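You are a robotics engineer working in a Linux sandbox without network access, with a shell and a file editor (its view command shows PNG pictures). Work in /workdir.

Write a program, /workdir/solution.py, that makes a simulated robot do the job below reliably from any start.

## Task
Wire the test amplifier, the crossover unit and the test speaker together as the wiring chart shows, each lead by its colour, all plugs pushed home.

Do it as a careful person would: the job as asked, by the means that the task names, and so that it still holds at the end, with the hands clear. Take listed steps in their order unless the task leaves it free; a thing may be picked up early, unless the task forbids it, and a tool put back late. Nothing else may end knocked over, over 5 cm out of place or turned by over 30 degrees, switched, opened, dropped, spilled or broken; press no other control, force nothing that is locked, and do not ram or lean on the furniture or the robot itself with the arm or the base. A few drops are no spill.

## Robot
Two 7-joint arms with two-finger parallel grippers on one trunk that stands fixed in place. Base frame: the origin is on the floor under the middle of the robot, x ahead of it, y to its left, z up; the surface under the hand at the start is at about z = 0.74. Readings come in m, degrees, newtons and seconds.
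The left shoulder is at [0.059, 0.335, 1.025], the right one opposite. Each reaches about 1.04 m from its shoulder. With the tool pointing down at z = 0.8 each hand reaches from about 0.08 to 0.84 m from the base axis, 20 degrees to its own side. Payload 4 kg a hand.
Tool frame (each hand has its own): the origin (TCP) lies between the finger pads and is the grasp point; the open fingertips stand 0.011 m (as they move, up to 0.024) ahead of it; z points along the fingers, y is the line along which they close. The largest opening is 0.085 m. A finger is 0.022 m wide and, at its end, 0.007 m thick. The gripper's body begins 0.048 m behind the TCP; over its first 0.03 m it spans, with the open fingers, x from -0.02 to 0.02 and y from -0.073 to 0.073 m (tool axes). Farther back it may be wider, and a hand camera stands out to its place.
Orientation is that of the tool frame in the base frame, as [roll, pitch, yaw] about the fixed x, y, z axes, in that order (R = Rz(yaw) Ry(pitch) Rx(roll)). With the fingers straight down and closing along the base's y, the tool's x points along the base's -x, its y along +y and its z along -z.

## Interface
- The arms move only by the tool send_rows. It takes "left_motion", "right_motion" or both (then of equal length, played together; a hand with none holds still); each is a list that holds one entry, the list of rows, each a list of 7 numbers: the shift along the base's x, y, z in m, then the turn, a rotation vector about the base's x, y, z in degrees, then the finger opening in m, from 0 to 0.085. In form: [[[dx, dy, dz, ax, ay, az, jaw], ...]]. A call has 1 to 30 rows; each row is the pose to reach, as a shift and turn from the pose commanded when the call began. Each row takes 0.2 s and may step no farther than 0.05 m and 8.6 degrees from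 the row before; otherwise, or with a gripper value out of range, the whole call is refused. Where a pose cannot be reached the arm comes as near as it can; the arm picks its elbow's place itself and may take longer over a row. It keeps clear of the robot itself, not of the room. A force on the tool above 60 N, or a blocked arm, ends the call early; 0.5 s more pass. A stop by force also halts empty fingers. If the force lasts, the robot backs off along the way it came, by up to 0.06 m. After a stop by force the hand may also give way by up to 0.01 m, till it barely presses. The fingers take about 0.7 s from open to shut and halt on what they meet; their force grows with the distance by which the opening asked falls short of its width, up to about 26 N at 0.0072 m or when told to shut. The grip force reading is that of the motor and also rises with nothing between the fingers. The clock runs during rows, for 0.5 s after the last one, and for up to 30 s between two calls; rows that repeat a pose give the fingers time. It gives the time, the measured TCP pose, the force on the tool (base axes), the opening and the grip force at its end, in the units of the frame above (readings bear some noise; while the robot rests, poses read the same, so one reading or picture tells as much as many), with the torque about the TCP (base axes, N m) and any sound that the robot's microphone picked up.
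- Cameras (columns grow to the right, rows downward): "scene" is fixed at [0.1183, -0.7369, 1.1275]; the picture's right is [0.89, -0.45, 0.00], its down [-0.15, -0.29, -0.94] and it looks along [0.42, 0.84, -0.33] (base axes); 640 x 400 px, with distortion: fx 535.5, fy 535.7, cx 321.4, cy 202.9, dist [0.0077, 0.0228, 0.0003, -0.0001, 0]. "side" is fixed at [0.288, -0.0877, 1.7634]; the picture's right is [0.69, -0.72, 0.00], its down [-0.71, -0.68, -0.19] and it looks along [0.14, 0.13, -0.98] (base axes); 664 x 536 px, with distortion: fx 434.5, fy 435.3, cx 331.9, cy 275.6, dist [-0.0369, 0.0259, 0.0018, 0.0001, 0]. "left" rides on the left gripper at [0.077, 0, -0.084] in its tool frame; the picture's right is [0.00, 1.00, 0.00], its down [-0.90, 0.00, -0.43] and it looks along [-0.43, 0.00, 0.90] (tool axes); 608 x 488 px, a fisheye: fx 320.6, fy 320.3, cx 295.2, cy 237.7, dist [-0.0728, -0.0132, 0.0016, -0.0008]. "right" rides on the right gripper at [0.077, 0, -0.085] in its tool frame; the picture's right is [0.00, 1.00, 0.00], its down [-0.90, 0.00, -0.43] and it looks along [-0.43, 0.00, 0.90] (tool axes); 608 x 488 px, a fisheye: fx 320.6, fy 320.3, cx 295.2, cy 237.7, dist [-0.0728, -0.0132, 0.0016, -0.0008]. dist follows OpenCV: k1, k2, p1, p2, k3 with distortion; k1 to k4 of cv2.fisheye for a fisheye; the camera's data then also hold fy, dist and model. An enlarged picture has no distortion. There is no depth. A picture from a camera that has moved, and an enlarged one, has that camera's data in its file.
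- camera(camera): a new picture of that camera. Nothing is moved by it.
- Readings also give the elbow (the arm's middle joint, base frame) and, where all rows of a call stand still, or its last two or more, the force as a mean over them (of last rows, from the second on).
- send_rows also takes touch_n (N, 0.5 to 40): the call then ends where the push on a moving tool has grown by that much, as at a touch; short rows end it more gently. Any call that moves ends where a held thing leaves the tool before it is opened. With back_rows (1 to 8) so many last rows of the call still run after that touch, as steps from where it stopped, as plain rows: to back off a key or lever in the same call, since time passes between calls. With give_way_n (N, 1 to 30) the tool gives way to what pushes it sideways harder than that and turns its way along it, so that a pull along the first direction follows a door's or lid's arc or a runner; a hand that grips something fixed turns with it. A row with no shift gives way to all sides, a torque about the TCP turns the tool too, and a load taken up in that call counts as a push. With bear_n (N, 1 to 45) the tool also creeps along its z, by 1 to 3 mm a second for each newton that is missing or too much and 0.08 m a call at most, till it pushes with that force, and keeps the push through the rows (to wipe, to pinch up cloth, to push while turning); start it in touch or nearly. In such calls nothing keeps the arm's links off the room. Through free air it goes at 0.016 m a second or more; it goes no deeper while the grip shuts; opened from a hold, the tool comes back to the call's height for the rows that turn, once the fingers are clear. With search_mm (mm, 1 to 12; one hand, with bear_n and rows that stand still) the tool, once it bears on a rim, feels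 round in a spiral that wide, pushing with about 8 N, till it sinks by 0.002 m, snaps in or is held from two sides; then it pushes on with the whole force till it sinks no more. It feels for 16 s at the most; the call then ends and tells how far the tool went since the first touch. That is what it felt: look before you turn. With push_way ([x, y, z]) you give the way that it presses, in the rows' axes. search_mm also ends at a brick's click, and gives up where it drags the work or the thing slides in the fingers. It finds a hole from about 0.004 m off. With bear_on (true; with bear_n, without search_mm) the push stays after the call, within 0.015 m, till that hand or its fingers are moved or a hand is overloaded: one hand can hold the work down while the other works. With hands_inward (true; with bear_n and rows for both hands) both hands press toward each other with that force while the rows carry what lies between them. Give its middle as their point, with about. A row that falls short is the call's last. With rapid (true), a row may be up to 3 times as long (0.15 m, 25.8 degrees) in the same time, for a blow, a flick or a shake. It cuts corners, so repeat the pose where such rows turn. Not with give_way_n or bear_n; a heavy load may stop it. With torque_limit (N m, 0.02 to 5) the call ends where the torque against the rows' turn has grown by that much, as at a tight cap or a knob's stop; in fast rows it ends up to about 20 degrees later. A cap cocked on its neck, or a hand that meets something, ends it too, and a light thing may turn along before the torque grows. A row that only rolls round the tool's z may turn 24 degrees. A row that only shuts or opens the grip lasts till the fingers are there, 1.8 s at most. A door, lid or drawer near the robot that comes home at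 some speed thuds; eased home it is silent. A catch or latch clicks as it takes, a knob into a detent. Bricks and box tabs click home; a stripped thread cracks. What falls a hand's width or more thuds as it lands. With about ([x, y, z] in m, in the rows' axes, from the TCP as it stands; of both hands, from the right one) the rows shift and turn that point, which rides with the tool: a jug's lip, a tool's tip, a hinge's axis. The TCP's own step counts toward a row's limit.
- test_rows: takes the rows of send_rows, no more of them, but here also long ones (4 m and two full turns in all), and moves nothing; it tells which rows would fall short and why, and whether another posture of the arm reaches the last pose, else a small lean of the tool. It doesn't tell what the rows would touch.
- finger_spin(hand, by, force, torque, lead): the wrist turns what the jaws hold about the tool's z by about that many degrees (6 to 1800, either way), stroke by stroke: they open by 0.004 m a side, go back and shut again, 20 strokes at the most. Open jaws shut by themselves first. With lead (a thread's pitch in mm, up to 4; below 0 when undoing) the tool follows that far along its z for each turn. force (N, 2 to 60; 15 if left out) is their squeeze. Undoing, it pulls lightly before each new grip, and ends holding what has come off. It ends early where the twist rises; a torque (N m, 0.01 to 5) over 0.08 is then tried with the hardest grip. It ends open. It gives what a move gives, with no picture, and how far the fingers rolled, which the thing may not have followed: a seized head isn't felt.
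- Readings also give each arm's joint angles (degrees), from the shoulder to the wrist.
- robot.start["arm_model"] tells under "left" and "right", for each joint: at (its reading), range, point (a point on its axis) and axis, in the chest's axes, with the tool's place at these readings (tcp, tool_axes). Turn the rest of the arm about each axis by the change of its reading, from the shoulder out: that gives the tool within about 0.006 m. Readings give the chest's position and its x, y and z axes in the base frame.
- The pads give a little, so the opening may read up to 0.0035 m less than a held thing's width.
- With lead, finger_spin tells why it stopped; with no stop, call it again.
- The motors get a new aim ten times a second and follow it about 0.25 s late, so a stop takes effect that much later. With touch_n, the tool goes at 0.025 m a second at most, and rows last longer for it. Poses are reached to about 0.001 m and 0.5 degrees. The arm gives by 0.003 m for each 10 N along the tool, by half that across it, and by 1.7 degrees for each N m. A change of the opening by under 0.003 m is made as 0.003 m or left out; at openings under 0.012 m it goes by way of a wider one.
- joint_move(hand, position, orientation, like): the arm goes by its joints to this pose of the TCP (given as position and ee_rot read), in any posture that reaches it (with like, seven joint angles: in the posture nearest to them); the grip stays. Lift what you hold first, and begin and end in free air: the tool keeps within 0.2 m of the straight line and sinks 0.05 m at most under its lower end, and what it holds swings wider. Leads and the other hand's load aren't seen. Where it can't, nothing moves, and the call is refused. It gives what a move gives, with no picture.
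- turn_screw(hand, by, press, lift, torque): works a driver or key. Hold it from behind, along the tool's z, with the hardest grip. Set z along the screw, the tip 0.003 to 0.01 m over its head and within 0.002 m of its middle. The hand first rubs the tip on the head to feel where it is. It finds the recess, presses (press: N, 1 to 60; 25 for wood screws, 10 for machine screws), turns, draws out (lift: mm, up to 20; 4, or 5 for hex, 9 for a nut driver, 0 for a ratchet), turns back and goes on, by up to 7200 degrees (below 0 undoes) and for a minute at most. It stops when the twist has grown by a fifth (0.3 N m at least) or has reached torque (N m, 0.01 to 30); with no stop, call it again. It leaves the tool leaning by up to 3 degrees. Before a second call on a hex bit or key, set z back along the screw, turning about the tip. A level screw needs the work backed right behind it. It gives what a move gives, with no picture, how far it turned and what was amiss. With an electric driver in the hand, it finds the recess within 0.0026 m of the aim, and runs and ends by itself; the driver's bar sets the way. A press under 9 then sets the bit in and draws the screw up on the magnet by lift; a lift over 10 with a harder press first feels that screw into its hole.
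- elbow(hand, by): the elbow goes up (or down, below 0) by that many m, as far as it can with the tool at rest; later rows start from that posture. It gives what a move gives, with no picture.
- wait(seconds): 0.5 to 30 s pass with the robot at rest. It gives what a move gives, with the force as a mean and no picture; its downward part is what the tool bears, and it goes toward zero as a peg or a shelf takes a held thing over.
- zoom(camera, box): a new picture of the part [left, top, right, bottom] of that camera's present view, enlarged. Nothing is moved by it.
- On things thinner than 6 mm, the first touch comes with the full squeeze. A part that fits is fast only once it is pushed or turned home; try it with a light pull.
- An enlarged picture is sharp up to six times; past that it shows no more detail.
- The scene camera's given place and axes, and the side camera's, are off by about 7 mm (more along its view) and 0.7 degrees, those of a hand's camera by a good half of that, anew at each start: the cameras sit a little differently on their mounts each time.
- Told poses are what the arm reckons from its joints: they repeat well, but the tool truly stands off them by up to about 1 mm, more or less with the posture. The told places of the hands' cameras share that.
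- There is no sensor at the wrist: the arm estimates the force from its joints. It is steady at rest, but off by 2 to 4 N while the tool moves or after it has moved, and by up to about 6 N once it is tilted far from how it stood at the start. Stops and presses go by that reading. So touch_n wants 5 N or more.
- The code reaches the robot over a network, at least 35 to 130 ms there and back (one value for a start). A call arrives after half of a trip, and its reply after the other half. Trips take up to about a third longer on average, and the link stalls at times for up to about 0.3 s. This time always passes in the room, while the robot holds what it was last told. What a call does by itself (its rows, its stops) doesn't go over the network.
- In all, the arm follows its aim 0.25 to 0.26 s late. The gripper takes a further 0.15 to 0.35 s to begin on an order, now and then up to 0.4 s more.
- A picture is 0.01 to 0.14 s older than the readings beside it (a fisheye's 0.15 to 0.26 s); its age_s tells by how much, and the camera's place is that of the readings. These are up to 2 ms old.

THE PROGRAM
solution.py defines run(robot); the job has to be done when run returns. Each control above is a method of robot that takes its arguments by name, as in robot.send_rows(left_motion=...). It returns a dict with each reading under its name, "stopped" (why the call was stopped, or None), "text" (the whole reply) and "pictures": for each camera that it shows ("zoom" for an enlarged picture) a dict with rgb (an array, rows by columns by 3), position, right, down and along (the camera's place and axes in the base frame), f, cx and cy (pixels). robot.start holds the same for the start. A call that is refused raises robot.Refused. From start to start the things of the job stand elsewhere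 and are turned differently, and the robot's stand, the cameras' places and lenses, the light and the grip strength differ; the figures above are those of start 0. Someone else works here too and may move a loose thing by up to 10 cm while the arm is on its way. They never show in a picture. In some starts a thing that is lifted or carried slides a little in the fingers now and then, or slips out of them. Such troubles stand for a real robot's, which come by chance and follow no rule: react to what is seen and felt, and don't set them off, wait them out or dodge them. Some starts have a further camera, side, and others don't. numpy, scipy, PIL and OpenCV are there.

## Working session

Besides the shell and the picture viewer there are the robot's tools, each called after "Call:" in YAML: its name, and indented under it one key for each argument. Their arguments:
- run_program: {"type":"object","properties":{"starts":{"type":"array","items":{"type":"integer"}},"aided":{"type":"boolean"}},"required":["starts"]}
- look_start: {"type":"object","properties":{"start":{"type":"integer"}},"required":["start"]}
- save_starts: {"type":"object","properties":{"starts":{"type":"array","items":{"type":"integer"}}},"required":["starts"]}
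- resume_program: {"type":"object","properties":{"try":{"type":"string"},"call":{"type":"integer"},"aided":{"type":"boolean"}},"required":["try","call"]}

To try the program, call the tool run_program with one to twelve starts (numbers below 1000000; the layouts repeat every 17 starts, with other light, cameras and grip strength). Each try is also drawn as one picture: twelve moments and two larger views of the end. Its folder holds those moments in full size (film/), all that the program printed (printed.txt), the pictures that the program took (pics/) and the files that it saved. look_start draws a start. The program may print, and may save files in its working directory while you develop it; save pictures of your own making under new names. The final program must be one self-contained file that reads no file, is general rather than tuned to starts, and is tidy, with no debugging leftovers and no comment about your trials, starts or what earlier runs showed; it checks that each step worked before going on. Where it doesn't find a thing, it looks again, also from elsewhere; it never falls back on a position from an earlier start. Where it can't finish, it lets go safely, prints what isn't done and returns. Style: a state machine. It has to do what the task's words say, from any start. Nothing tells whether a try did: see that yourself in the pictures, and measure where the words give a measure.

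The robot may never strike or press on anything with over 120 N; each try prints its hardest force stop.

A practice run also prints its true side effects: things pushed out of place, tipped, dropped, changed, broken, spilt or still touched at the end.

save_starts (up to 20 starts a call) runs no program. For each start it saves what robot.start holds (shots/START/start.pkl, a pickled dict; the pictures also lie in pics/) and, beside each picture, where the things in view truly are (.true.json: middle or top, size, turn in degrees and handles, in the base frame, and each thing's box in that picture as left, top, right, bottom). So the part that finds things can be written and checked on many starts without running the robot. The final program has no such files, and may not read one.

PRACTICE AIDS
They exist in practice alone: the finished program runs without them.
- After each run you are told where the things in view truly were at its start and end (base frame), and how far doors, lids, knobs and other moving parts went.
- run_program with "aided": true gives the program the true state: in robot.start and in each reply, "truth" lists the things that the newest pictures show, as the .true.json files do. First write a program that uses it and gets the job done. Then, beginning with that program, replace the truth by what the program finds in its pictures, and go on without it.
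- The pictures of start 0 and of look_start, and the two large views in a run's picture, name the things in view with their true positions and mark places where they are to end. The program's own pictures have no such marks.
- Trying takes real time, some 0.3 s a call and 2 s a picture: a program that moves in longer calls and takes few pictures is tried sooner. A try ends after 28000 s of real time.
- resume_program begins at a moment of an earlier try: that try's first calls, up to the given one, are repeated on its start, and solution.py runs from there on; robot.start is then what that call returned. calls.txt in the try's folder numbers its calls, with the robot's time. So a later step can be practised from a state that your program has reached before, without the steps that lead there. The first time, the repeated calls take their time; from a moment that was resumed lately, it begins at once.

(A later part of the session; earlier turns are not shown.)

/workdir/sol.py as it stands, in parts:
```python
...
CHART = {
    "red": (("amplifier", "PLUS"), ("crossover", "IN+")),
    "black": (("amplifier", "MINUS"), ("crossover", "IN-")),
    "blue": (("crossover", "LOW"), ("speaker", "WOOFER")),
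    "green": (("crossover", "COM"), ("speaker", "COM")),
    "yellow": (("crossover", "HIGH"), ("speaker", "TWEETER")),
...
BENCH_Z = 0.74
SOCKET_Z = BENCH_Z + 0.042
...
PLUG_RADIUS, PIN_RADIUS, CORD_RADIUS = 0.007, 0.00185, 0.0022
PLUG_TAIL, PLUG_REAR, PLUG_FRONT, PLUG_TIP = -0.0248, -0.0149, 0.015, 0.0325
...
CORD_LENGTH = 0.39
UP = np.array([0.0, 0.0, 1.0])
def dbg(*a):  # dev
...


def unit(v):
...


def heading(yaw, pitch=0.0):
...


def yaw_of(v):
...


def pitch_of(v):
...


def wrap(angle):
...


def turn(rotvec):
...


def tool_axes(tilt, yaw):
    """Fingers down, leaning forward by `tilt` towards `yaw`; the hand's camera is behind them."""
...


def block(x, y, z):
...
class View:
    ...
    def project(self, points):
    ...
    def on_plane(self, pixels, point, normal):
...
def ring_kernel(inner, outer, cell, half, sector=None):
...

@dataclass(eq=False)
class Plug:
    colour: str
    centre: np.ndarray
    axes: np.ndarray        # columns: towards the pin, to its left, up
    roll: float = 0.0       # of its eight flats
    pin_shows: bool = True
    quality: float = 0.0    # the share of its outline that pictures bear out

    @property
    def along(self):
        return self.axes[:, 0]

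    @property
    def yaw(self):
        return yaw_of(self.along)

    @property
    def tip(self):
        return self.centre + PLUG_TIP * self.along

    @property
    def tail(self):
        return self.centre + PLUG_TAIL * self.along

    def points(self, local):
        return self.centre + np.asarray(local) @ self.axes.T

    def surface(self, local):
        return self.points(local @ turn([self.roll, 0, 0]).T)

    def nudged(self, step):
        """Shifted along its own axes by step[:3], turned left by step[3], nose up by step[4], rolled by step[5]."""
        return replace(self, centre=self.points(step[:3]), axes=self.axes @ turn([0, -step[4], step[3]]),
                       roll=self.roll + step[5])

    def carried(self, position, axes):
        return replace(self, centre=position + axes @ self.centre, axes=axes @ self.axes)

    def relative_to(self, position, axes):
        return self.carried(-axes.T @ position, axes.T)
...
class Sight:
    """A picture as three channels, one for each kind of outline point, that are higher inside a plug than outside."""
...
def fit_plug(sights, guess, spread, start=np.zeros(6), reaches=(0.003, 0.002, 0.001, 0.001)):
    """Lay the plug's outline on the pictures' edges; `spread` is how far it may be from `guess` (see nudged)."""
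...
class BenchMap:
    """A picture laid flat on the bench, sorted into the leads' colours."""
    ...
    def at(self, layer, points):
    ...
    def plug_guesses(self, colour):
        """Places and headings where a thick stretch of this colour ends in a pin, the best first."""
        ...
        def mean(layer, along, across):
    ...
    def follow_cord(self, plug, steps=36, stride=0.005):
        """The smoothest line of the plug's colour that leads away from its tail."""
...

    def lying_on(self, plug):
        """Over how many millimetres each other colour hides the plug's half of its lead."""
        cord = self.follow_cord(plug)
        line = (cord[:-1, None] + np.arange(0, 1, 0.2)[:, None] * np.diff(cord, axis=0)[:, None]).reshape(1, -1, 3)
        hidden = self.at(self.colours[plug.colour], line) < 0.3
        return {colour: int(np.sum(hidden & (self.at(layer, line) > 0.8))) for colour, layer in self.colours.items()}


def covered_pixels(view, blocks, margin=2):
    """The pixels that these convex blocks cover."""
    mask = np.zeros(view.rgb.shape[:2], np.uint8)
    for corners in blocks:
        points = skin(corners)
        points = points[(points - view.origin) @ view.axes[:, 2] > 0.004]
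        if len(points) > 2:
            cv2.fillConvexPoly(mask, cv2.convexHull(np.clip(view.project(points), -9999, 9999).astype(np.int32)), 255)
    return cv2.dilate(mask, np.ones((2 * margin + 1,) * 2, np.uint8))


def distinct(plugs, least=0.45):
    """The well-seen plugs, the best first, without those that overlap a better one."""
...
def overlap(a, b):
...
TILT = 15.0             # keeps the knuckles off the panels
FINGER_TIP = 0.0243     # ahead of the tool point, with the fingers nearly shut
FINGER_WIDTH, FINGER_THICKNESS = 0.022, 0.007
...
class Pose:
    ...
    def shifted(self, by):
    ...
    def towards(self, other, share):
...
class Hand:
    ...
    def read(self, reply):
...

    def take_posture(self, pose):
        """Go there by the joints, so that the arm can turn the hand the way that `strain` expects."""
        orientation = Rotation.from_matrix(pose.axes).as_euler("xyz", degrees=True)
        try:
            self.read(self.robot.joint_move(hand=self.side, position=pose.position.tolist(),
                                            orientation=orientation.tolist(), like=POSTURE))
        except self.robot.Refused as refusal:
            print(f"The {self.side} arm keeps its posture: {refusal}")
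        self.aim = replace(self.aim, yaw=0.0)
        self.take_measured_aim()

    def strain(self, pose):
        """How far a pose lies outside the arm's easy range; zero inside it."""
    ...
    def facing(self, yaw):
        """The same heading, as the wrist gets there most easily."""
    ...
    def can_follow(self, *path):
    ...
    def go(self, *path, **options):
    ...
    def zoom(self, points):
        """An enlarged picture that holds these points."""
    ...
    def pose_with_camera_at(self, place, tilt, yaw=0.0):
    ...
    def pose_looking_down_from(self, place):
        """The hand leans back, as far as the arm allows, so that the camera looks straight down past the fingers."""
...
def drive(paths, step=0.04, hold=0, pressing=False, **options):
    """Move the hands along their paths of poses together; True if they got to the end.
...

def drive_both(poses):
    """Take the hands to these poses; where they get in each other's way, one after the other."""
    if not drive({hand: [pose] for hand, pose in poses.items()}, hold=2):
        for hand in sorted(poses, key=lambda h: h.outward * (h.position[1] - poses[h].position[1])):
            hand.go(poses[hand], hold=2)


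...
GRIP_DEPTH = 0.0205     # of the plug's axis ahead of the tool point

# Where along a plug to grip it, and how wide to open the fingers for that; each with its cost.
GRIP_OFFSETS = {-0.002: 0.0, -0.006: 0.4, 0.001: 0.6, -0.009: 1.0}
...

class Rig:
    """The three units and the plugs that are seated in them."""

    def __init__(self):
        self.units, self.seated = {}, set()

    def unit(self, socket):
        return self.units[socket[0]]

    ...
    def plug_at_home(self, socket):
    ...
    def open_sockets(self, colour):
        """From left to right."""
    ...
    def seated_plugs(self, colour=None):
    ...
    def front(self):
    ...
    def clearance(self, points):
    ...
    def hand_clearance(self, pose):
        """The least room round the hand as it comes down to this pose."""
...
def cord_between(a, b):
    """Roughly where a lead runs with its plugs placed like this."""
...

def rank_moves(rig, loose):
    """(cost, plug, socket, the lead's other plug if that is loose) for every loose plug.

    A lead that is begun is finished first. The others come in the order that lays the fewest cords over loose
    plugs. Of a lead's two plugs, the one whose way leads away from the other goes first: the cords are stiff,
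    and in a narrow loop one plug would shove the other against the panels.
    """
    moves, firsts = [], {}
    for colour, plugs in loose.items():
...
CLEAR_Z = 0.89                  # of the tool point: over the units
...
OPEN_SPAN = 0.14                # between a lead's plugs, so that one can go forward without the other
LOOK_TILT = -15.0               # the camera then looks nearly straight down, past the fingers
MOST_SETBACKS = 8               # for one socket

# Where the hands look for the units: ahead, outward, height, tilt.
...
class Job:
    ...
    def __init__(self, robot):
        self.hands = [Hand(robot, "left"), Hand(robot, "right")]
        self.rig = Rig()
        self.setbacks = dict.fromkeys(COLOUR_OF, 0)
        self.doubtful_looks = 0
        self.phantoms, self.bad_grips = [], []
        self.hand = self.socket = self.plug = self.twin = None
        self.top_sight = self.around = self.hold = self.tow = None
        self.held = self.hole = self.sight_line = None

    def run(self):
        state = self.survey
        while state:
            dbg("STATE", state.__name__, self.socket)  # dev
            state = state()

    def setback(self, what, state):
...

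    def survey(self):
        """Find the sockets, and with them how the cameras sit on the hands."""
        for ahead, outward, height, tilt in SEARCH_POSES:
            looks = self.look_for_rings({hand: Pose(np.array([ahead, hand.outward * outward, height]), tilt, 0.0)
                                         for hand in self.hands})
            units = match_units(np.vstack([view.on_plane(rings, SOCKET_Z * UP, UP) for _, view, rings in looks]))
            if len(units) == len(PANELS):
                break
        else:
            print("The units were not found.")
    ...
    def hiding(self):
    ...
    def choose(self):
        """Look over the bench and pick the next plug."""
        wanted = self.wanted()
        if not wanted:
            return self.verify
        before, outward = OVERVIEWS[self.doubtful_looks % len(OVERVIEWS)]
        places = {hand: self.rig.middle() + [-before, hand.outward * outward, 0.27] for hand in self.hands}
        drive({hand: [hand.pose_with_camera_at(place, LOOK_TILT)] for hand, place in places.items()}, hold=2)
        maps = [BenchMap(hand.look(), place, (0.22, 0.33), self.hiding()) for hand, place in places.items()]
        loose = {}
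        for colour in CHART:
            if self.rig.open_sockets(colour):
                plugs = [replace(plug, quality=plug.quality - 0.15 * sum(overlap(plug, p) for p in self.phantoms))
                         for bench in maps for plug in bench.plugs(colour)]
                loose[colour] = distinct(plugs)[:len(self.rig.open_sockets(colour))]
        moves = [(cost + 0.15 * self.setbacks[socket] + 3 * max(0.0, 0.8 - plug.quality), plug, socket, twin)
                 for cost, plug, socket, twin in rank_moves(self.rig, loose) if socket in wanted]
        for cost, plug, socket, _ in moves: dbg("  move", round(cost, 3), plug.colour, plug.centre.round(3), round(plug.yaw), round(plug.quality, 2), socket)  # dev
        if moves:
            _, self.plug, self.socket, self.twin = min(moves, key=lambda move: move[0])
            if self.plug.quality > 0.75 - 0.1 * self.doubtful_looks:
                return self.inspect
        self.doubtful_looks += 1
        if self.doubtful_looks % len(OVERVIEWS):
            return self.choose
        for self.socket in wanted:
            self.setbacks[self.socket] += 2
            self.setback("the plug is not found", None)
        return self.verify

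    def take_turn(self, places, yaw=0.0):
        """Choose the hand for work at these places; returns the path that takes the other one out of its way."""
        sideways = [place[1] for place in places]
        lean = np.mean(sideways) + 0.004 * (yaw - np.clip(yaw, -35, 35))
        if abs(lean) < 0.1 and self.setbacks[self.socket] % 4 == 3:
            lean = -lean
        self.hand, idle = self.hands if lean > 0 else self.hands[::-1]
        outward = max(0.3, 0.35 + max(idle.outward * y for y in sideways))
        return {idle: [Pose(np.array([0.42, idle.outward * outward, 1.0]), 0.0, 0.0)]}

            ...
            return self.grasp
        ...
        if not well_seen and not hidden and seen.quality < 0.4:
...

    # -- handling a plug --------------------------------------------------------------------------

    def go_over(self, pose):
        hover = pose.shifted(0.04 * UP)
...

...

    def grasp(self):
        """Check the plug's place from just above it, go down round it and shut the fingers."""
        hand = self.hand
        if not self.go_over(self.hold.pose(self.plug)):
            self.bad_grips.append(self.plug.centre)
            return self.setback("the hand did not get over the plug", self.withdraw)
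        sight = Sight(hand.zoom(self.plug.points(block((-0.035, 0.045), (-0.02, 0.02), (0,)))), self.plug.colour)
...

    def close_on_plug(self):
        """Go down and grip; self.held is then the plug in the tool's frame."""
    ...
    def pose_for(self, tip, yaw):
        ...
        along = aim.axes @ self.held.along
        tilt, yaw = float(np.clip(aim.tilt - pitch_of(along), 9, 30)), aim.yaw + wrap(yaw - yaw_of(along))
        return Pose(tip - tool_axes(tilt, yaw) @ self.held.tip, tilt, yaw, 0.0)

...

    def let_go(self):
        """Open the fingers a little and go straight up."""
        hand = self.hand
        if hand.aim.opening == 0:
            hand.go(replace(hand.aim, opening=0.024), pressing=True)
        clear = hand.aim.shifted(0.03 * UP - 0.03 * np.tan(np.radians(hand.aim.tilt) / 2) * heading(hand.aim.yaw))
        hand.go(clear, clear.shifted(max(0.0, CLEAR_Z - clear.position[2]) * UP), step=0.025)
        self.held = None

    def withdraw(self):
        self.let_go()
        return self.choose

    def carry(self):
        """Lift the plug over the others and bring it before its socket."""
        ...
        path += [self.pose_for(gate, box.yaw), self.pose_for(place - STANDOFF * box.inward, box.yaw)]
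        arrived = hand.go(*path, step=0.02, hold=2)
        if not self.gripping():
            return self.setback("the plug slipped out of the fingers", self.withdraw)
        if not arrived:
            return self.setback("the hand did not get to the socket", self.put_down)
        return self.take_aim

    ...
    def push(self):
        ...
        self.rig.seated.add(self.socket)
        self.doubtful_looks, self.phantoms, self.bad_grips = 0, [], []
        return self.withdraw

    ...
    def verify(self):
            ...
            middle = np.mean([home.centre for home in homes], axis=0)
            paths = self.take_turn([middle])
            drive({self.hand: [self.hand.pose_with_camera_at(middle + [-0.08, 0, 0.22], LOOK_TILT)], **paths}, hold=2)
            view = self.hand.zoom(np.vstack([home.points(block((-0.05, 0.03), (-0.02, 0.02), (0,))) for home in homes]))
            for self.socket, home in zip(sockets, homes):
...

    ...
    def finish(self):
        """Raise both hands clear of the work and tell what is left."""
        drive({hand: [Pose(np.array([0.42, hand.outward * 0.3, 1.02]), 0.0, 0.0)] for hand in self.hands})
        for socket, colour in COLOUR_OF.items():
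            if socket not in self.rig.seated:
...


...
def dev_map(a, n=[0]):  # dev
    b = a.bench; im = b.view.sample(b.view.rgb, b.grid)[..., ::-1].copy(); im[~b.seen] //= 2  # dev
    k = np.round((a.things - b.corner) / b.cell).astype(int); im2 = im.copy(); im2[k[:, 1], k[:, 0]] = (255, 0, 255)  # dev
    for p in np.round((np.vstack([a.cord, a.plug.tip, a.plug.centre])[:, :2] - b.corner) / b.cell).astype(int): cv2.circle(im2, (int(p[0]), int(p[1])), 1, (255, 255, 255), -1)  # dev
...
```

View /workdir/view/a.png

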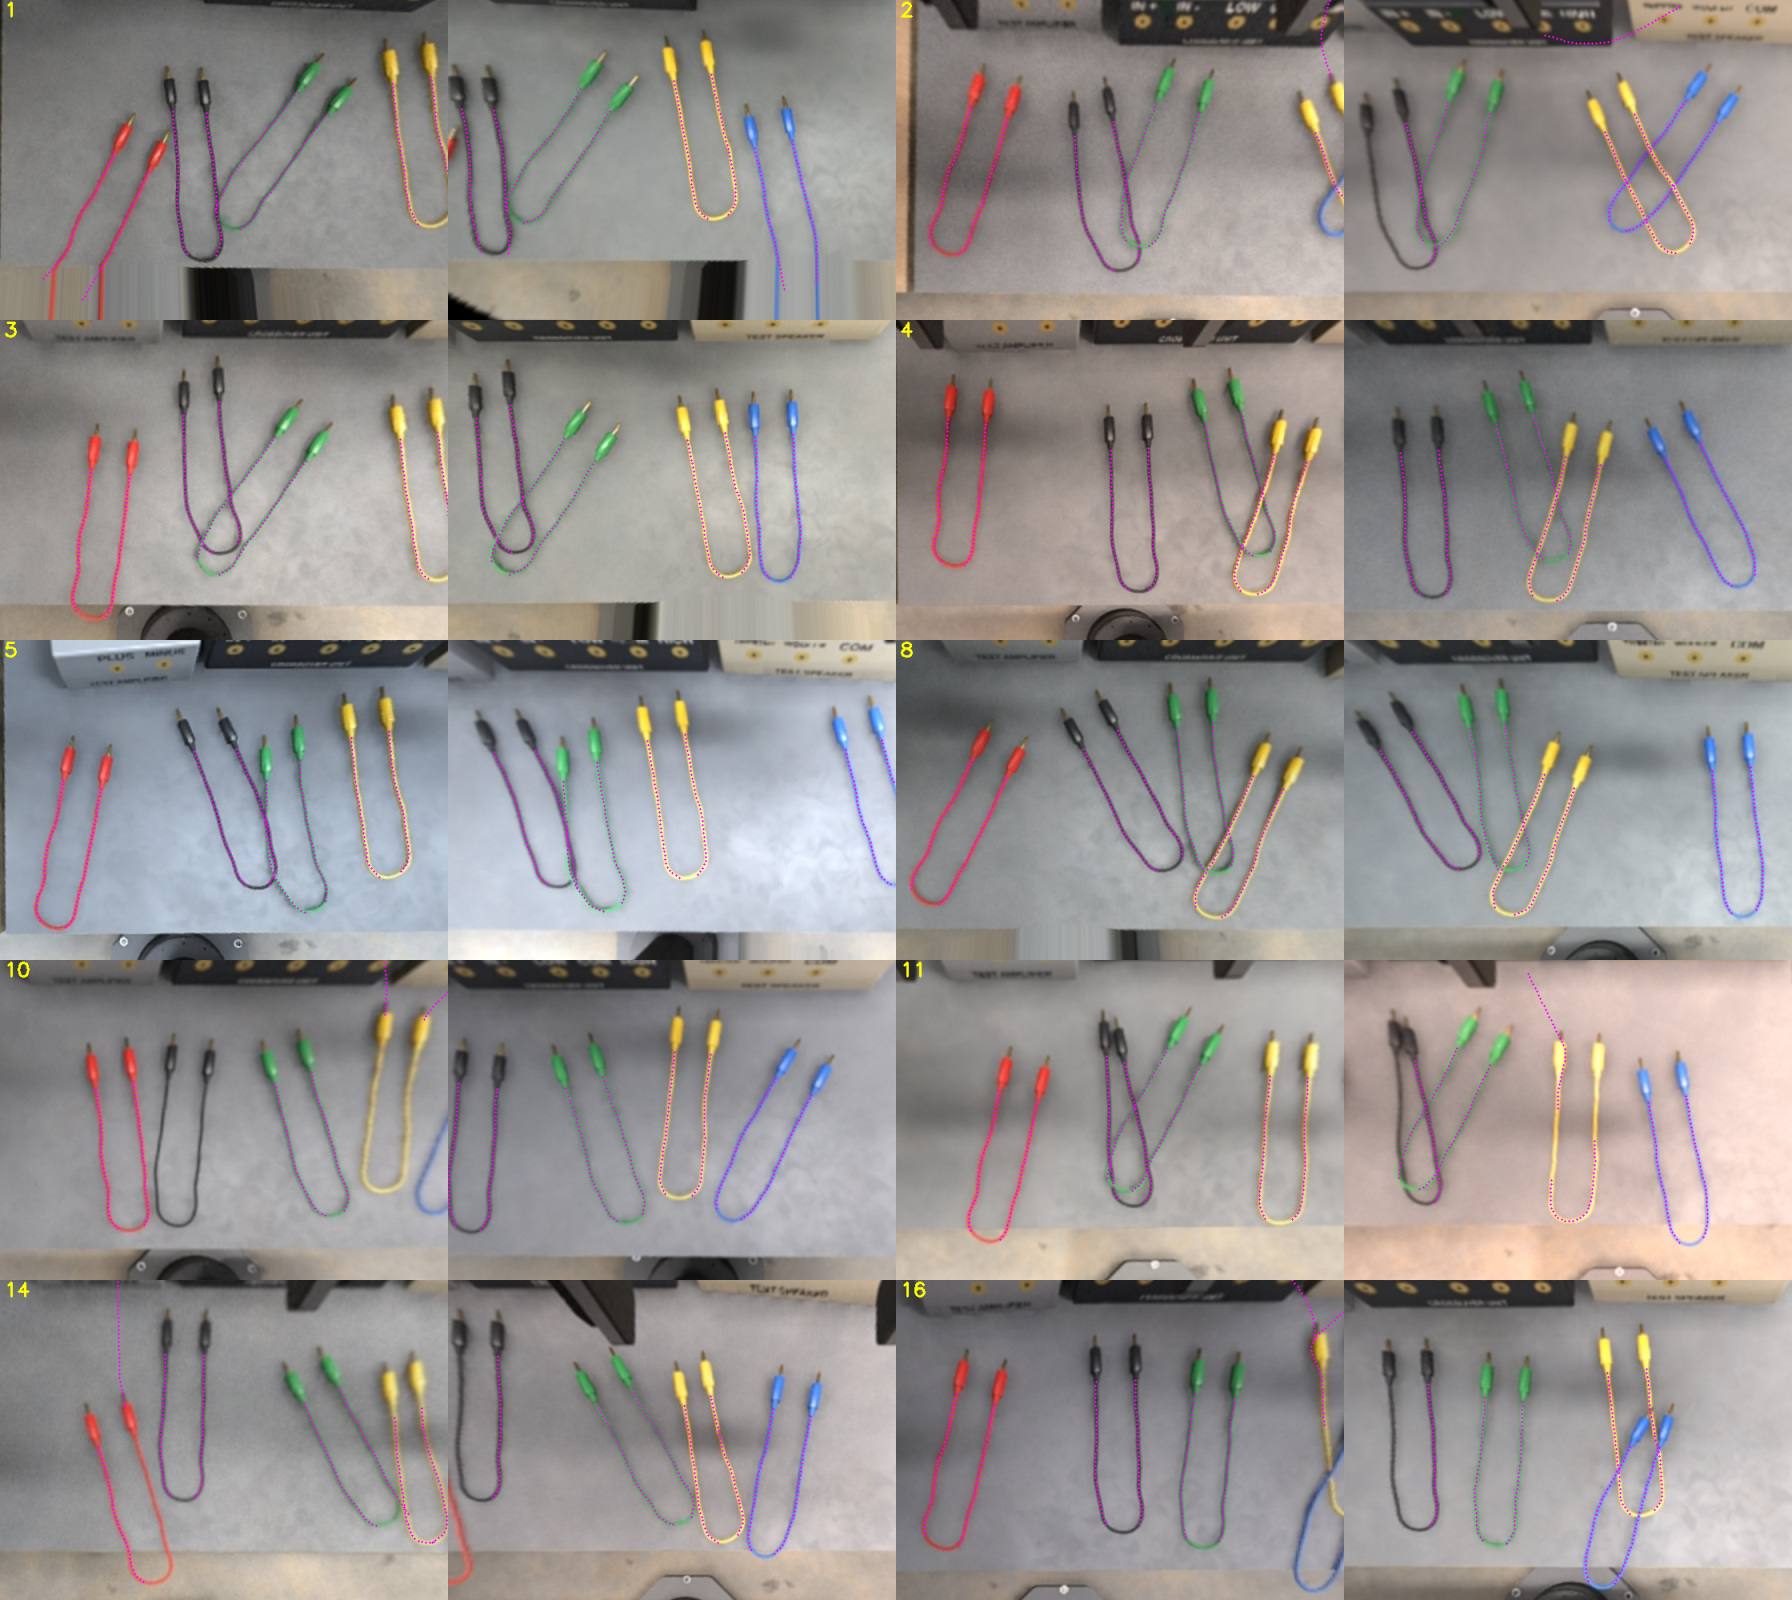

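```bash
cd /workdir && python3 - <<'E'
p='src/p3_plug.py'; s=open(p).read()
a=s.index("    def lying_on(self, plug):"); b=s.index("def covered_pixels")
s=s[:a]+'''    def lying_on(self, cord, colour):
        """The colours that hide a stretch of this cord."""
        line = (cord[:-1, None] + np.arange(0, 1, 0.2)[:, None] * np.diff(cord, axis=0)[:, None]).reshape(1, -1, 3)
        hidden = self.at(self.colours[colour], line) < 0.3
        return {other for other, layer in self.colours.items() if np.sum(hidden & (self.at(layer, line) > 0.8)) > 1}


'''+s[b:]
open(p,'w').write(s)

p='src/p5_plan.py'; s=open(p).read()
a=s.index("# Where along a plug to grip it"); b=s.index("class Rig:")
s=s[:a]+'''LOW, HIGH = 0.0004, 0.0048      # of the fingertips over the bench; a high grip passes over cords that lie there

# Where along a plug to grip it, and how wide to open the fingers for that; each with its cost.
GRIP_OFFSETS = {-0.002: 0.0, -0.006: 0.4, 0.001: 0.6, -0.009: 1.0}
OPENINGS = {0.030: 0.0, 0.024: 0.3, 0.020: 1.0}


'''+s[b:]
a=s.index("def rank_moves"); 
s=s[:a]+'''@dataclass(eq=False)
class LoosePlug:
    """A plug on the bench, its half of the cord, and the colours that lie on that."""
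    plug: Plug
    cord: np.ndarray
    under: set


def order_costs(rig, leads):
    """For each pair of loose leads, how much it hinders the second if the first is wired before it.

    A wired lead's cord may come to lie on the other's plugs; and on its way it drags along a lead that lies on it.
    """
    costs = {}
    for first, second in itertools.permutations(leads, 2):
        wired = cord_between(*(rig.plug_at_home(socket) for socket in CHART[first]))
        gaps = [np.linalg.norm((wired - loose.plug.centre)[:, :2], axis=1).min() for loose in leads[second]]
        costs[first, second] = 0.08 * np.exp(-(np.array(gaps) / 0.03) ** 2).sum()
        cords = [np.vstack([loose.cord for loose in leads[colour]]) for colour in (first, second)]
        if cKDTree(cords[0]).query(cords[1])[0].min() < 0.006:
            on_top = (any(first in loose.under for loose in leads[second])
                      and not any(second in loose.under for loose in leads[first]))
            way = abs(wired[:, 1].mean() - cords[0][:, 1].mean())
            costs[first, second] += (1 if on_top else 4) * (way + 0.03)
            dbg("  touching", first, second, on_top, round(way, 3))  # dev
    return costs


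def rank_moves(rig, found):
    """(cost, plug, socket, the lead's other plug if that is loose) for every loose plug.

    A lead that is begun is finished first; the others come in the order that hinders least. Of a lead's two
    plugs, the one whose way leads away from the other goes first: the cords are stiff, and in a narrow loop one
    plug would shove the other against the panels.
    """
    leads = {colour: loose for colour, loose in found.items() if len(loose) == 2}
    costs = order_costs(rig, leads)
    orders = {order: sum(costs[pair] for pair in itertools.combinations(order, 2))
              for order in itertools.permutations(leads)}
    dbg("  order", min(orders, key=orders.get), round(min(orders.values()), 3))  # dev
    moves = []
    for colour, loose in found.items():
        sockets, plugs = rig.open_sockets(colour), sorted((one.plug for one in loose), key=lambda p: -p.centre[1])
        if colour in leads:
            waiting = min(cost for order, cost in orders.items() if order[0] == colour) - min(orders.values())
            away = [side * (rig.place(socket)[1] - plug.centre[1] - 0.2 * twin.along[1])
                    for side, socket, plug, twin in zip((1, -1), sockets, plugs, plugs[::-1])]
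            moves += [(waiting + min(3 * (max(away) - a), 0.6), plug, socket, twin)
                      for a, plug, socket, twin in zip(away, plugs, sockets, plugs[::-1])]
        elif plugs:
            socket = min(sockets, key=lambda s: abs(rig.place(s)[1] - plugs[0].centre[1]))
            moves.append((-0.2 if len(sockets) == 1 else 0.7, plugs[0], socket, None))
    return moves


@dataclass(frozen=True)
class Hold:
    """A way of gripping a plug to push it home."""
    offset: float           # along the plug
    opening: float
    aside: float = 0.0
    floor: float = LOW

    def pose(self, plug, hand):
        tilt = (TILT if self.floor == LOW else TILT - 5) + pitch_of(plug.along)
        lowest = FINGER_TIP * np.cos(np.radians(tilt)) + FINGER_WIDTH / 2 * abs(np.sin(np.radians(tilt)))
        position = plug.points([self.offset, self.aside, 0]) - GRIP_DEPTH * tool_axes(tilt, plug.yaw)[:, 2]
        position[2] = max(position[2], BENCH_Z + lowest + self.floor)
        return Pose(position, tilt, hand.facing(plug.yaw), self.opening)


@dataclass(frozen=True, eq=False)
class Tow:
    """Where to take hold of a lead, how far to shut the fingers, and the path that draws its plug into the open."""
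    start: Pose
    shut_to: float
    path: list


class Surroundings:
    """What lies on the bench round a plug and its cord."""

    def __init__(self, bench, plug, rig, other_plugs):
        self.bench, self.plug, self.rig = bench, plug, rig
        self.cord = bench.follow_cord(plug)
        cells = bench.grid[..., :2]
        along, across = np.moveaxis((cells - plug.centre[:2]) @ turn([0, 0, plug.yaw])[:2, :2], -1, 0)
        own = self.outline(plug, 0.002) | (cKDTree(self.cord[:, :2]).query(cells, distance_upper_bound=0.01)[0] < 0.0052)
        layers = {colour: layer > (0.9 if colour == "black" else 0.5) for colour, layer in bench.colours.items()}
        taken = (bench.gold > 0.6) & ~own
        for colour, layer in layers.items():
            taken |= layer & ~(own & (colour in (plug.colour, "black", "yellow")))
        solid = cv2.morphologyEx(taken.astype(np.uint8), cv2.MORPH_OPEN, (ring_kernel(0, 0.005, bench.cell, 5) > 0).astype(np.uint8)) > 0
        for other in other_plugs:
            solid |= self.outline(other, 0.0)
        self.things, self.solids = cells[taken | solid], cells[solid]
        foreign = np.any([layer for colour, layer in layers.items() if colour != plug.colour], axis=0)
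        over = self.outline(plug, -0.002) & (along < PLUG_FRONT - 0.002) & foreign & (bench.colours[plug.colour] < 0.4)
        flanks = [along[layers[plug.colour] & ~own & ~solid & (np.abs(along) < 0.025) & (np.abs(side * across - 0.0105) < 0.0015)]
                  for side in (1, -1)]
        self.crossings = along[over] if over.sum() > 8 else np.zeros(0)
        if min(map(len, flanks)) > 5:
            self.crossings = np.append(self.crossings, np.linspace(flanks[0].mean(), flanks[1].mean(), 30))
        if len(self.crossings): dbg("  crossings", len(self.crossings), self.crossings.min().round(3), self.crossings.max().round(3))  # dev

    def outline(self, plug, margin):
        """The map's cells that a plug takes up."""
        along, across = np.moveaxis((self.bench.grid - plug.centre)[..., :2] @ turn([0, 0, plug.yaw])[:2, :2], -1, 0)
        stations = [PLUG_TAIL, PLUG_REAR - 0.003, PLUG_REAR, PLUG_FRONT + margin, PLUG_FRONT + margin + 0.001, PLUG_TIP + margin]
        radii = np.array([0.0035, 0.005, PLUG_RADIUS, PLUG_RADIUS, 0.0025, 0.0025]) + margin
        return np.abs(across) < np.interp(along, stations, radii, left=0, right=0)

    @staticmethod
    def area(cells, centre, yaw, rear, front, half_width):
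        """Square millimetres of these cells in a rectangle."""
        along, across = ((cells - centre[:2]) @ turn([0, 0, yaw])[:2, :2]).T
        return int(np.sum((along > rear) & (along < front) & (np.abs(across) < half_width)))

    def crowding(self, offset, centre, yaw, opening, floor):
        """Infinite where the fingers would come down on something, or round another cord as well."""
        in_the_way = self.things if floor == LOW else self.solids
        if (self.area(in_the_way, centre, yaw, -0.009, 0.010, opening / 2 + 0.005) > 6
                or np.sum(np.abs(self.crossings - offset) < 0.012) > 3):
            return np.inf
        cost = (self.area(in_the_way, centre, yaw, -0.014, 0.015, opening / 2 + 0.0105) / 20
                + self.area(in_the_way, centre, yaw, -0.025, 0.015, opening / 2 + 0.017) / 200)
        if floor == HIGH:
            between = self.area(self.things, centre, yaw, -0.014, 0.012, opening / 2 + 0.001)
            cost += (1.5 + between / (4 if len(self.crossings) else 30)
                     + self.area(self.things, centre, yaw, -0.014, 0.012, opening / 2 + 0.008) / 100)
        return cost

    def pin_covered(self):
        return self.area(self.things, self.plug.centre, self.plug.yaw, PLUG_FRONT - 0.003, PLUG_TIP + 0.003, 0.009) > 15

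    def best_hold(self, hand):
        plug = self.plug
        holds = [(cost + extra + 200 * abs(aside) + self.crowding(offset, plug.points([offset, aside, 0]), plug.yaw, opening, floor),
                  Hold(offset, opening, aside, floor))
                 for offset, cost in GRIP_OFFSETS.items() for opening, extra in OPENINGS.items() for floor in (LOW, HIGH)
                 for aside in (0.0, opening / 2 - 0.009, 0.009 - opening / 2)]
        for cost, hold in sorted(holds, key=lambda h: h[0]):
            if cost < 9 and self.rig.hand_clearance(hold.pose(plug, hand)) > 0.002:
                dbg("  hold", hold, round(cost, 2))  # dev
                return hold
        return None

    def tows(self, hand, avoid):
        """Ways to draw the plug out, the best first, but not from the places to `avoid`.

        The plug is pinched wherever there is room. Failing that, the fingers go round its cord, without squeezing it.
        """
        plug, bench, cord = self.plug, self.bench, self.cord
        on_cord = bench.at(bench.colours[plug.colour], cord[None])[0] > 0.4
        places = [(plug.centre + s * plug.along, plug.along, s) for s in (-0.002, -0.01, 0.007, -0.018, 0.016, -0.025)]
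        places += [(bench.view.on_plane(bench.view.project(cord[k]), (BENCH_Z + CORD_RADIUS) * UP, UP),
                    unit(cord[k - 2] - cord[k + 2]), PLUG_TAIL - 0.005 * k)
                   for k in range(2, 20) if on_cord[k - 2:k + 3].all()]
        grips = []
        for place, ahead, s in places:
            pinch = s > PLUG_TAIL - 0.005
            if any(np.linalg.norm((place - p)[:2]) < (0.006 if pinch else 0.015) for p in avoid):
                continue
            for opening, floor, askew, flip in itertools.product(OPENINGS, (LOW, HIGH) if pinch else (LOW,),
                                                                 (0,) if s > -0.02 else (0, -30, 30), (0, 180)):
                start = Pose(np.append(place[:2], BENCH_Z + FINGER_TIP + floor), 0.0,
                             hand.facing(yaw_of(ahead) + askew + flip), opening)
                cost = (OPENINGS[opening] + 40 * abs(s) + 5 * (not pinch) + abs(askew) / 30 + abs(start.yaw) / 200
                        + self.crowding(s, place, yaw_of(ahead) + askew, opening, floor))
                if cost < np.inf and hand.strain(start) < 0.2:
                    grips.append((cost, start, heading(yaw_of(ahead)), s, pinch))
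        for cost, start, ahead, s, pinch in sorted(grips, key=lambda g: g[0]):
            path = self.rig.hand_clearance(start) > 0.002 and self.tow_path(hand, start, ahead, s, pinch)
            if path:
                dbg("  tow", round(cost, 2), round(s, 3), start, path[-1])  # dev
                yield Tow(start, 0.0 if pinch else 0.007, path)

    def tow_path(self, hand, start, ahead, offset, pinch):
        """Slide the lead along itself and swing it about a point farther back on its cord, so that it stays put."""
        plug, rig, pivot, paths = self.plug, self.rig, start.position - 0.1 * ahead, []
        for slide, swing in itertools.product((0, -0.03, -0.06, -0.09, 0.03, 0.06) if pinch else (0,), range(-60, 61, 12)):
            slid = start.position + slide * ahead
            end, centre = (pivot + turn([0, 0, swing]) @ (point + slide * ahead - pivot) for point in (start.position, plug.centre))
            path = [Pose(slid, 0.0, start.yaw), Pose(end, 0.0, start.yaw + swing)]
            yaw, before, distance = wrap(plug.yaw + swing), rig.front() - centre[0], np.linalg.norm(end - start.position)
            taut = any(np.linalg.norm(end - twin.tail) > CORD_LENGTH + offset - 0.05 for twin in rig.seated_plugs(plug.colour))
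            if distance > 0.028 and not taut and hand.strain(path[-1]) < 0.2:
                swept = self.area(self.solids, slid, yaw_of(end - slid), 0.0, np.linalg.norm(end - slid), 0.025)
                cost = (self.area(self.things, centre, yaw, -0.025, 0.035, 0.02) + swept
                        + self.area(self.solids, centre, yaw, -0.035, 0.045, 0.032)
                        + 600 * distance + 2 * max(0.0, abs(yaw) - 40)
                        + 8000 * max(0.0, 0.09 - before) + 3000 * max(0.0, before - 0.22))
                paths.append((cost, path))
        return next((path for _, path in sorted(paths, key=lambda p: p[0])[:15]
                     if min(map(rig.hand_clearance, path)) > 0.002), None)
'''
open(p,'w').write(s)

p='src/p6_job.py'; s=open(p).read()
s=s.replace('''LOOK_TILT = -15.0               # the camera then looks nearly straight down, past the fingers
MOST_SETBACKS = 8               # for one socket
''','''SNAG_FORCE = 9.0                # newtons; a harder pull on a cord would move a unit
MOST_SETBACKS = 12              # for one socket
''')
s=s.replace('''        self.phantoms, self.bad_grips = [], []
        self.hand =''','''        self.loose, self.phantoms, self.bad_grips, self.bad_hands = [], [], [], []
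        self.hand =''')
s=s.replace("        state = self.survey\n","        state = self.get_ready\n")
s=s.replace('''    def survey(self):
''','''    def get_ready(self):
        for hand in self.hands:
            hand.take_posture(hand.rest_pose())
        return self.survey

    def survey(self):
''')
s=s.replace('''        drive({hand: [pose] for hand, pose in poses.items()}, hold=2)
        views''','''        drive_both(poses)
        views''')
s=s.replace('''        drive({hand: [hand.pose_with_camera_at(place, LOOK_TILT)] for hand, place in places.items()}, hold=2)
''','''        drive_both({hand: hand.pose_looking_down_from(place) for hand, place in places.items()})
''')
a=s.index("        loose = {}\n"); b=s.index("        for cost, plug, socket, _ in moves: dbg")
s=s[:a]+'''        found = {colour: self.find_loose(maps, colour) for colour in CHART if self.rig.open_sockets(colour)}
        self.loose = [one.plug for loose in found.values() for one in loose]
        moves = [(cost + 0.1 * self.setbacks[socket] + 3 * max(0.0, 0.8 - plug.quality), plug, socket, twin)
                 for cost, plug, socket, twin in rank_moves(self.rig, found) if socket in wanted]
'''+s[b:]
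a=s.index("    def take_turn("); b=s.index("    # -- handling a plug")
s=s[:a]+'''    def find_loose(self, maps, colour):
        """The best seen plugs of a colour, as many as it has open sockets."""
        seen_in = {replace(plug, quality=plug.quality - 0.15 * sum(overlap(plug, p) for p in self.phantoms)): bench
                   for bench in maps for plug in bench.plugs(colour)}
        cords = {plug: seen_in[plug].follow_cord(plug) for plug in distinct(seen_in)[:len(self.rig.open_sockets(colour))]}
        return [LoosePlug(plug, cord, seen_in[plug].lying_on(cord, colour)) for plug, cord in cords.items()]

    def take_turn(self, plugs, place):
        """Choose the hand for these plugs and look down from `place` with it; the other one goes out of its way."""
        def effort(hand):
            return (sum(hand.strain(Hold(0.0, 0.0).pose(plug, hand)) - 0.1 * hand.outward * plug.centre[1] for plug in plugs)
                    + 0.1 * self.bad_hands.count(hand))

        self.hand, idle = sorted(self.hands, key=effort)
        outward = max(0.3, 0.35 + max(idle.outward * plug.centre[1] for plug in plugs))
        drive_both({self.hand: self.hand.pose_looking_down_from(place), idle: idle.rest_pose(outward)})

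    def inspect(self):
        """Look at the plug from straight above and see where the fingers can go."""
        plug, home = self.plug, self.rig.plug_at_home(self.socket)
        self.take_turn([plug, home], plug.centre - 0.01 * plug.along + 0.25 * UP)
        hand, middle = self.hand, plug.centre - 0.045 * plug.along
        view = hand.zoom(middle + block((-0.11, 0.11), (-0.11, 0.11), (0,)))
        bench = BenchMap(view, middle, (0.14, 0.14), self.hiding())
        self.top_sight = Sight(view, plug.colour)
        guesses = [plug] + [p for p in bench.plug_guesses(plug.colour) if np.linalg.norm(p.centre - plug.centre) < 0.02]
        seen = max((fit_plug([self.top_sight], guess, [0.003, 0.003, 0.001, 6, 1, 1]) for guess in guesses),
                   key=lambda p: p.quality)
        dbg("  top", hand.side, seen.centre.round(4), round(seen.yaw, 1), round(pitch_of(seen.along), 1), round(seen.quality, 2))  # dev
        hidden = self.rig.clearance(plug.centre[None] + (SOCKET_Z - BENCH_Z - PLUG_RADIUS) * UP) < 0.025
        if seen.quality < 0.45 and not hidden:
            self.phantoms.append(plug)
            return self.setback("the plug is not where it was seen", self.choose)
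        self.plug = seen if seen.quality > 0.45 else plug
        others = [other for other in self.loose if other is not plug and not overlap(other, self.plug)]
        self.around = Surroundings(bench, self.plug, self.rig, others)
        dev_map(self.around)  # dev
        self.hold = self.around.best_hold(hand)
        if self.hold and seen.quality > 0.6 and all(np.linalg.norm((seen.centre - p)[:2]) > 0.004 for p in self.bad_grips):
            if hand.can_follow(*self.way_down(self.hold.pose(seen, hand)), self.hold.pose(home, hand)):
                return self.grasp
            self.bad_hands.append(hand)
        tows = itertools.islice(self.around.tows(hand, self.bad_grips), 4)
        self.tow = next((tow for tow in tows if hand.can_follow(*self.way_down(tow.start), *tow.path)), None)
        if self.tow:
            return self.setback("the plug has to be drawn into the open", self.draw_out)
        self.bad_hands.append(hand)
        return self.setback("there is no room for the fingers", self.choose)

'''+s[b:]
a=s.index("    def go_over(self, pose):"); b=s.index("    def grasp(self):")
s=s[:a]+'''    @staticmethod
    def way_down(pose):
        hover = pose.shifted(0.04 * UP)
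        return hover.shifted(max(0.0, CLEAR_Z - hover.position[2]) * UP), hover, pose

    def go_over(self, pose):
        return self.hand.go(*self.way_down(pose)[:2], hold=2)

    def go_down(self, pose):
        """True unless the fingers meet something on the way that is higher than a cord on the bench."""
        hand = self.hand
        hand.go(pose.shifted(0.025 * UP))
        hand.go(pose, step=0.005, touch_n=7)
        highest = max(pose.position[2], BENCH_Z + FINGER_TIP + HIGH) + 0.002
        return np.linalg.norm((hand.position - pose.position)[:2]) < 0.002 and hand.position[2] < highest

    def draw_out(self):
        """Take the lead where there is room and draw its plug into the open."""
        hand, tow = self.hand, self.tow
        self.bad_grips.append(tow.start.position)
        if not self.go_over(tow.start) or not self.go_down(tow.start):
            return self.withdraw
        hand.go(replace(hand.aim, opening=tow.shut_to), pressing=True)
        if tow.shut_to or 0.004 < hand.width < 0.0165:
            lift = 0.0 if tow.shut_to else 0.005
            path = [replace(pose, opening=tow.shut_to).shifted(lift * UP) for pose in (tow.start, *tow.path)]
            if not hand.go(*path, step=0.01, touch_n=SNAG_FORCE):
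                hand.go(hand.aim.towards(path[0], 0.3), step=0.01)
            hand.go(hand.aim.shifted(-lift * UP), step=0.005, touch_n=7)
        return self.withdraw

'''+s[b:]
s=s.replace("self.hold.pose(self.plug)","self.hold.pose(self.plug, self.hand)")
s=s.replace('''            self.bad_grips.append(self.plug.centre)
            return self.setback("the hand did not get over the plug"''','''            self.bad_hands.append(hand)
            return self.setback("the hand did not get over the plug"''')
s=s.replace('''        tilt, yaw = float(np.clip(aim.tilt - pitch_of(along), 9, 30)), aim.yaw + wrap(yaw - yaw_of(along))
''','''        tilt, yaw = float(np.clip(aim.tilt - pitch_of(along), 7, 30)), yaw + wrap(aim.yaw - yaw_of(along))
''')
a=s.index("    def let_go(self):"); b=s.index("    def withdraw(self):")
s=s[:a]+'''    def let_go(self):
        """Open the fingers a little and go straight up; give way to a cord that has caught on a finger."""
        hand = self.hand
        hand.go(replace(hand.aim, opening=max(hand.aim.opening, 0.024)), pressing=True)
        for _ in range(5):
            clear = hand.aim.shifted(0.03 * UP - 0.03 * np.tan(np.radians(hand.aim.tilt) / 2) * heading(hand.aim.yaw))
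            if hand.go(clear, clear.shifted(max(0.0, CLEAR_Z - clear.position[2]) * UP), step=0.02, touch_n=7):
                break
            eased = hand.aim.shifted(0.02 * unit(hand.force * [1, 1, 0] + 1e-6))
            if self.rig.hand_clearance(eased) > 0.002:
                hand.go(eased, step=0.01, touch_n=SNAG_FORCE)
        self.held = None

'''+s[b:]
s=s.replace('''        arrived = hand.go(*path, step=0.02, hold=2)
''','''        arrived = hand.go(*path, step=0.02, hold=2, touch_n=SNAG_FORCE)
''')
s=s.replace('''            return self.setback("the hand did not get to the socket", self.put_down)
''','''            self.bad_hands.append(hand)
            return self.setback("the hand did not get to the socket", self.put_down)
''')
s=s.replace("self.doubtful_looks, self.phantoms, self.bad_grips = 0, [], []","self.doubtful_looks, self.phantoms, self.bad_grips, self.bad_hands = 0, [], [], []")
s=s.replace('''            paths = self.take_turn([middle])
            drive({self.hand: [self.hand.pose_with_camera_at(middle + [-0.08, 0, 0.22], LOOK_TILT)], **paths}, hold=2)
''','''            self.take_turn(homes, middle + [-0.08, 0, 0.22])
''')
s=s.replace('''        pose = self.hold.pose(self.plug, self.hand)
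        drive(self.take_turn([pose.position]))
        return self.push if self.go_over(pose) and self.close_on_plug() else self.release
''','''        return self.push if self.go_over(self.hold.pose(self.plug, self.hand)) and self.close_on_plug() else self.release
''')
s=s.replace('''        drive({hand: [Pose(np.array([0.42, hand.outward * 0.3, 1.02]), 0.0, 0.0)] for hand in self.hands})
''','''        drive_both({hand: hand.rest_pose() for hand in self.hands})
''')
s=s.replace("im2[k[:, 1], k[:, 0]] = (255, 0, 255)  # dev","im2[k[:, 1], k[:, 0]] = (255, 0, 255); k = np.round((a.solids - b.corner) / b.cell).astype(int); im2[k[:, 1], k[:, 0]] = (128, 0, 128)  # dev")
open(p,'w').write(s)
p='src/p4_hand.py'; s=open(p).read()
s=s.replace('''    def take_posture(self, pose):''','''    def rest_pose(self, outward=0.3):
        return Pose(np.array([0.44, self.outward * outward, 1.02]), 0.0, 0.0)

    def take_posture(self, pose):''')
open(p,'w').write(s)
E
./build.sh; python3 -c "import sol"; python3 -m pyflakes sol.py 2>&1 | head; cat > summ.py <<'E'
import sys,re,glob
for d in sys.argv[1:]:
    L=open(d+'/log.txt').read().split('\n')
    t=[l for l in L if l.startswith('   go')][-1]
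    print('=====',d,'t',re.search(r' t ([\d.]+)',t).group(1), open(d+'/printed.txt').read().strip().split('\n')[-1][:80])
    out=[];cur=''
    for l in L:
        if l.startswith('STATE inspect'): out.append(cur); cur=re.sub(r"[(),']",'',l[14:]).replace('crossover','x').replace('speaker','s').replace('amplifier','a')+':'
        elif l.startswith('  top'): p=l.replace('[',' ').replace(']',' ').split(); cur+=f' {p[1][0].upper()}({float(p[2]):.3f},{float(p[3]):.3f},{float(p[5]):.0f}) q{p[7]}'
        elif l.startswith('  map'): cur+=' m'+l.split()[1]
        elif l.startswith('  hold'):
            m=re.search(r'offset=(\S+), opening=(\S+), aside=(\S+), floor=(\S+)\) (\S+)',l); cur+=' %s%g/%g c%s'%('HI' if float(m[4])>0.001 else 'lo',float(m[1])*1e3,float(m[2])*1e3,m[5])
        elif l.startswith('  tow'): cur+=' TOW '+' '.join(l.split()[1:3])
        elif l.startswith('  SETBACK'): cur+=' !'+l[10:]+';'
        elif l.startswith('  final'): cur+=' '+('ok' if 'True' in l else 'NOSNAP')+l.split()[2]
        elif l.startswith('  unreach'): cur+=' unreach'
        elif l.startswith('  crossings'): cur+=' X'+','.join(l.split()[2:])
        elif l.startswith('  slid'): cur+=' slid'
        elif l.startswith('  verify'):
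            p=l.split()
            if abs(float(p[-3]))>1.5 or float(p[-2])<0.5: cur+=' V'+p[2][1:-2]+'(%s,%s,%s)'%tuple(p[-3:])
        elif l.startswith('   go'):
            s=re.search(r' t [\d.]+ (.*)',l).group(1).replace('snap','').strip()
            if s: cur+=' <'+s[:50]+'>'
    out.append(cur)
    for o in out:
        if re.fullmatch(r'\S+ \S+: \S+ q\S+ m\d+ lo\S+ c\S+ ok\S+',o) and '-v' not in sys.argv[0]: print('   ',o.split(':')[0],o.split()[2],end=';')
        else: print('\n  ',o)
    print()
E
cp sol.py solution.py
```

```text
python3.13: No module named pyflakes
```

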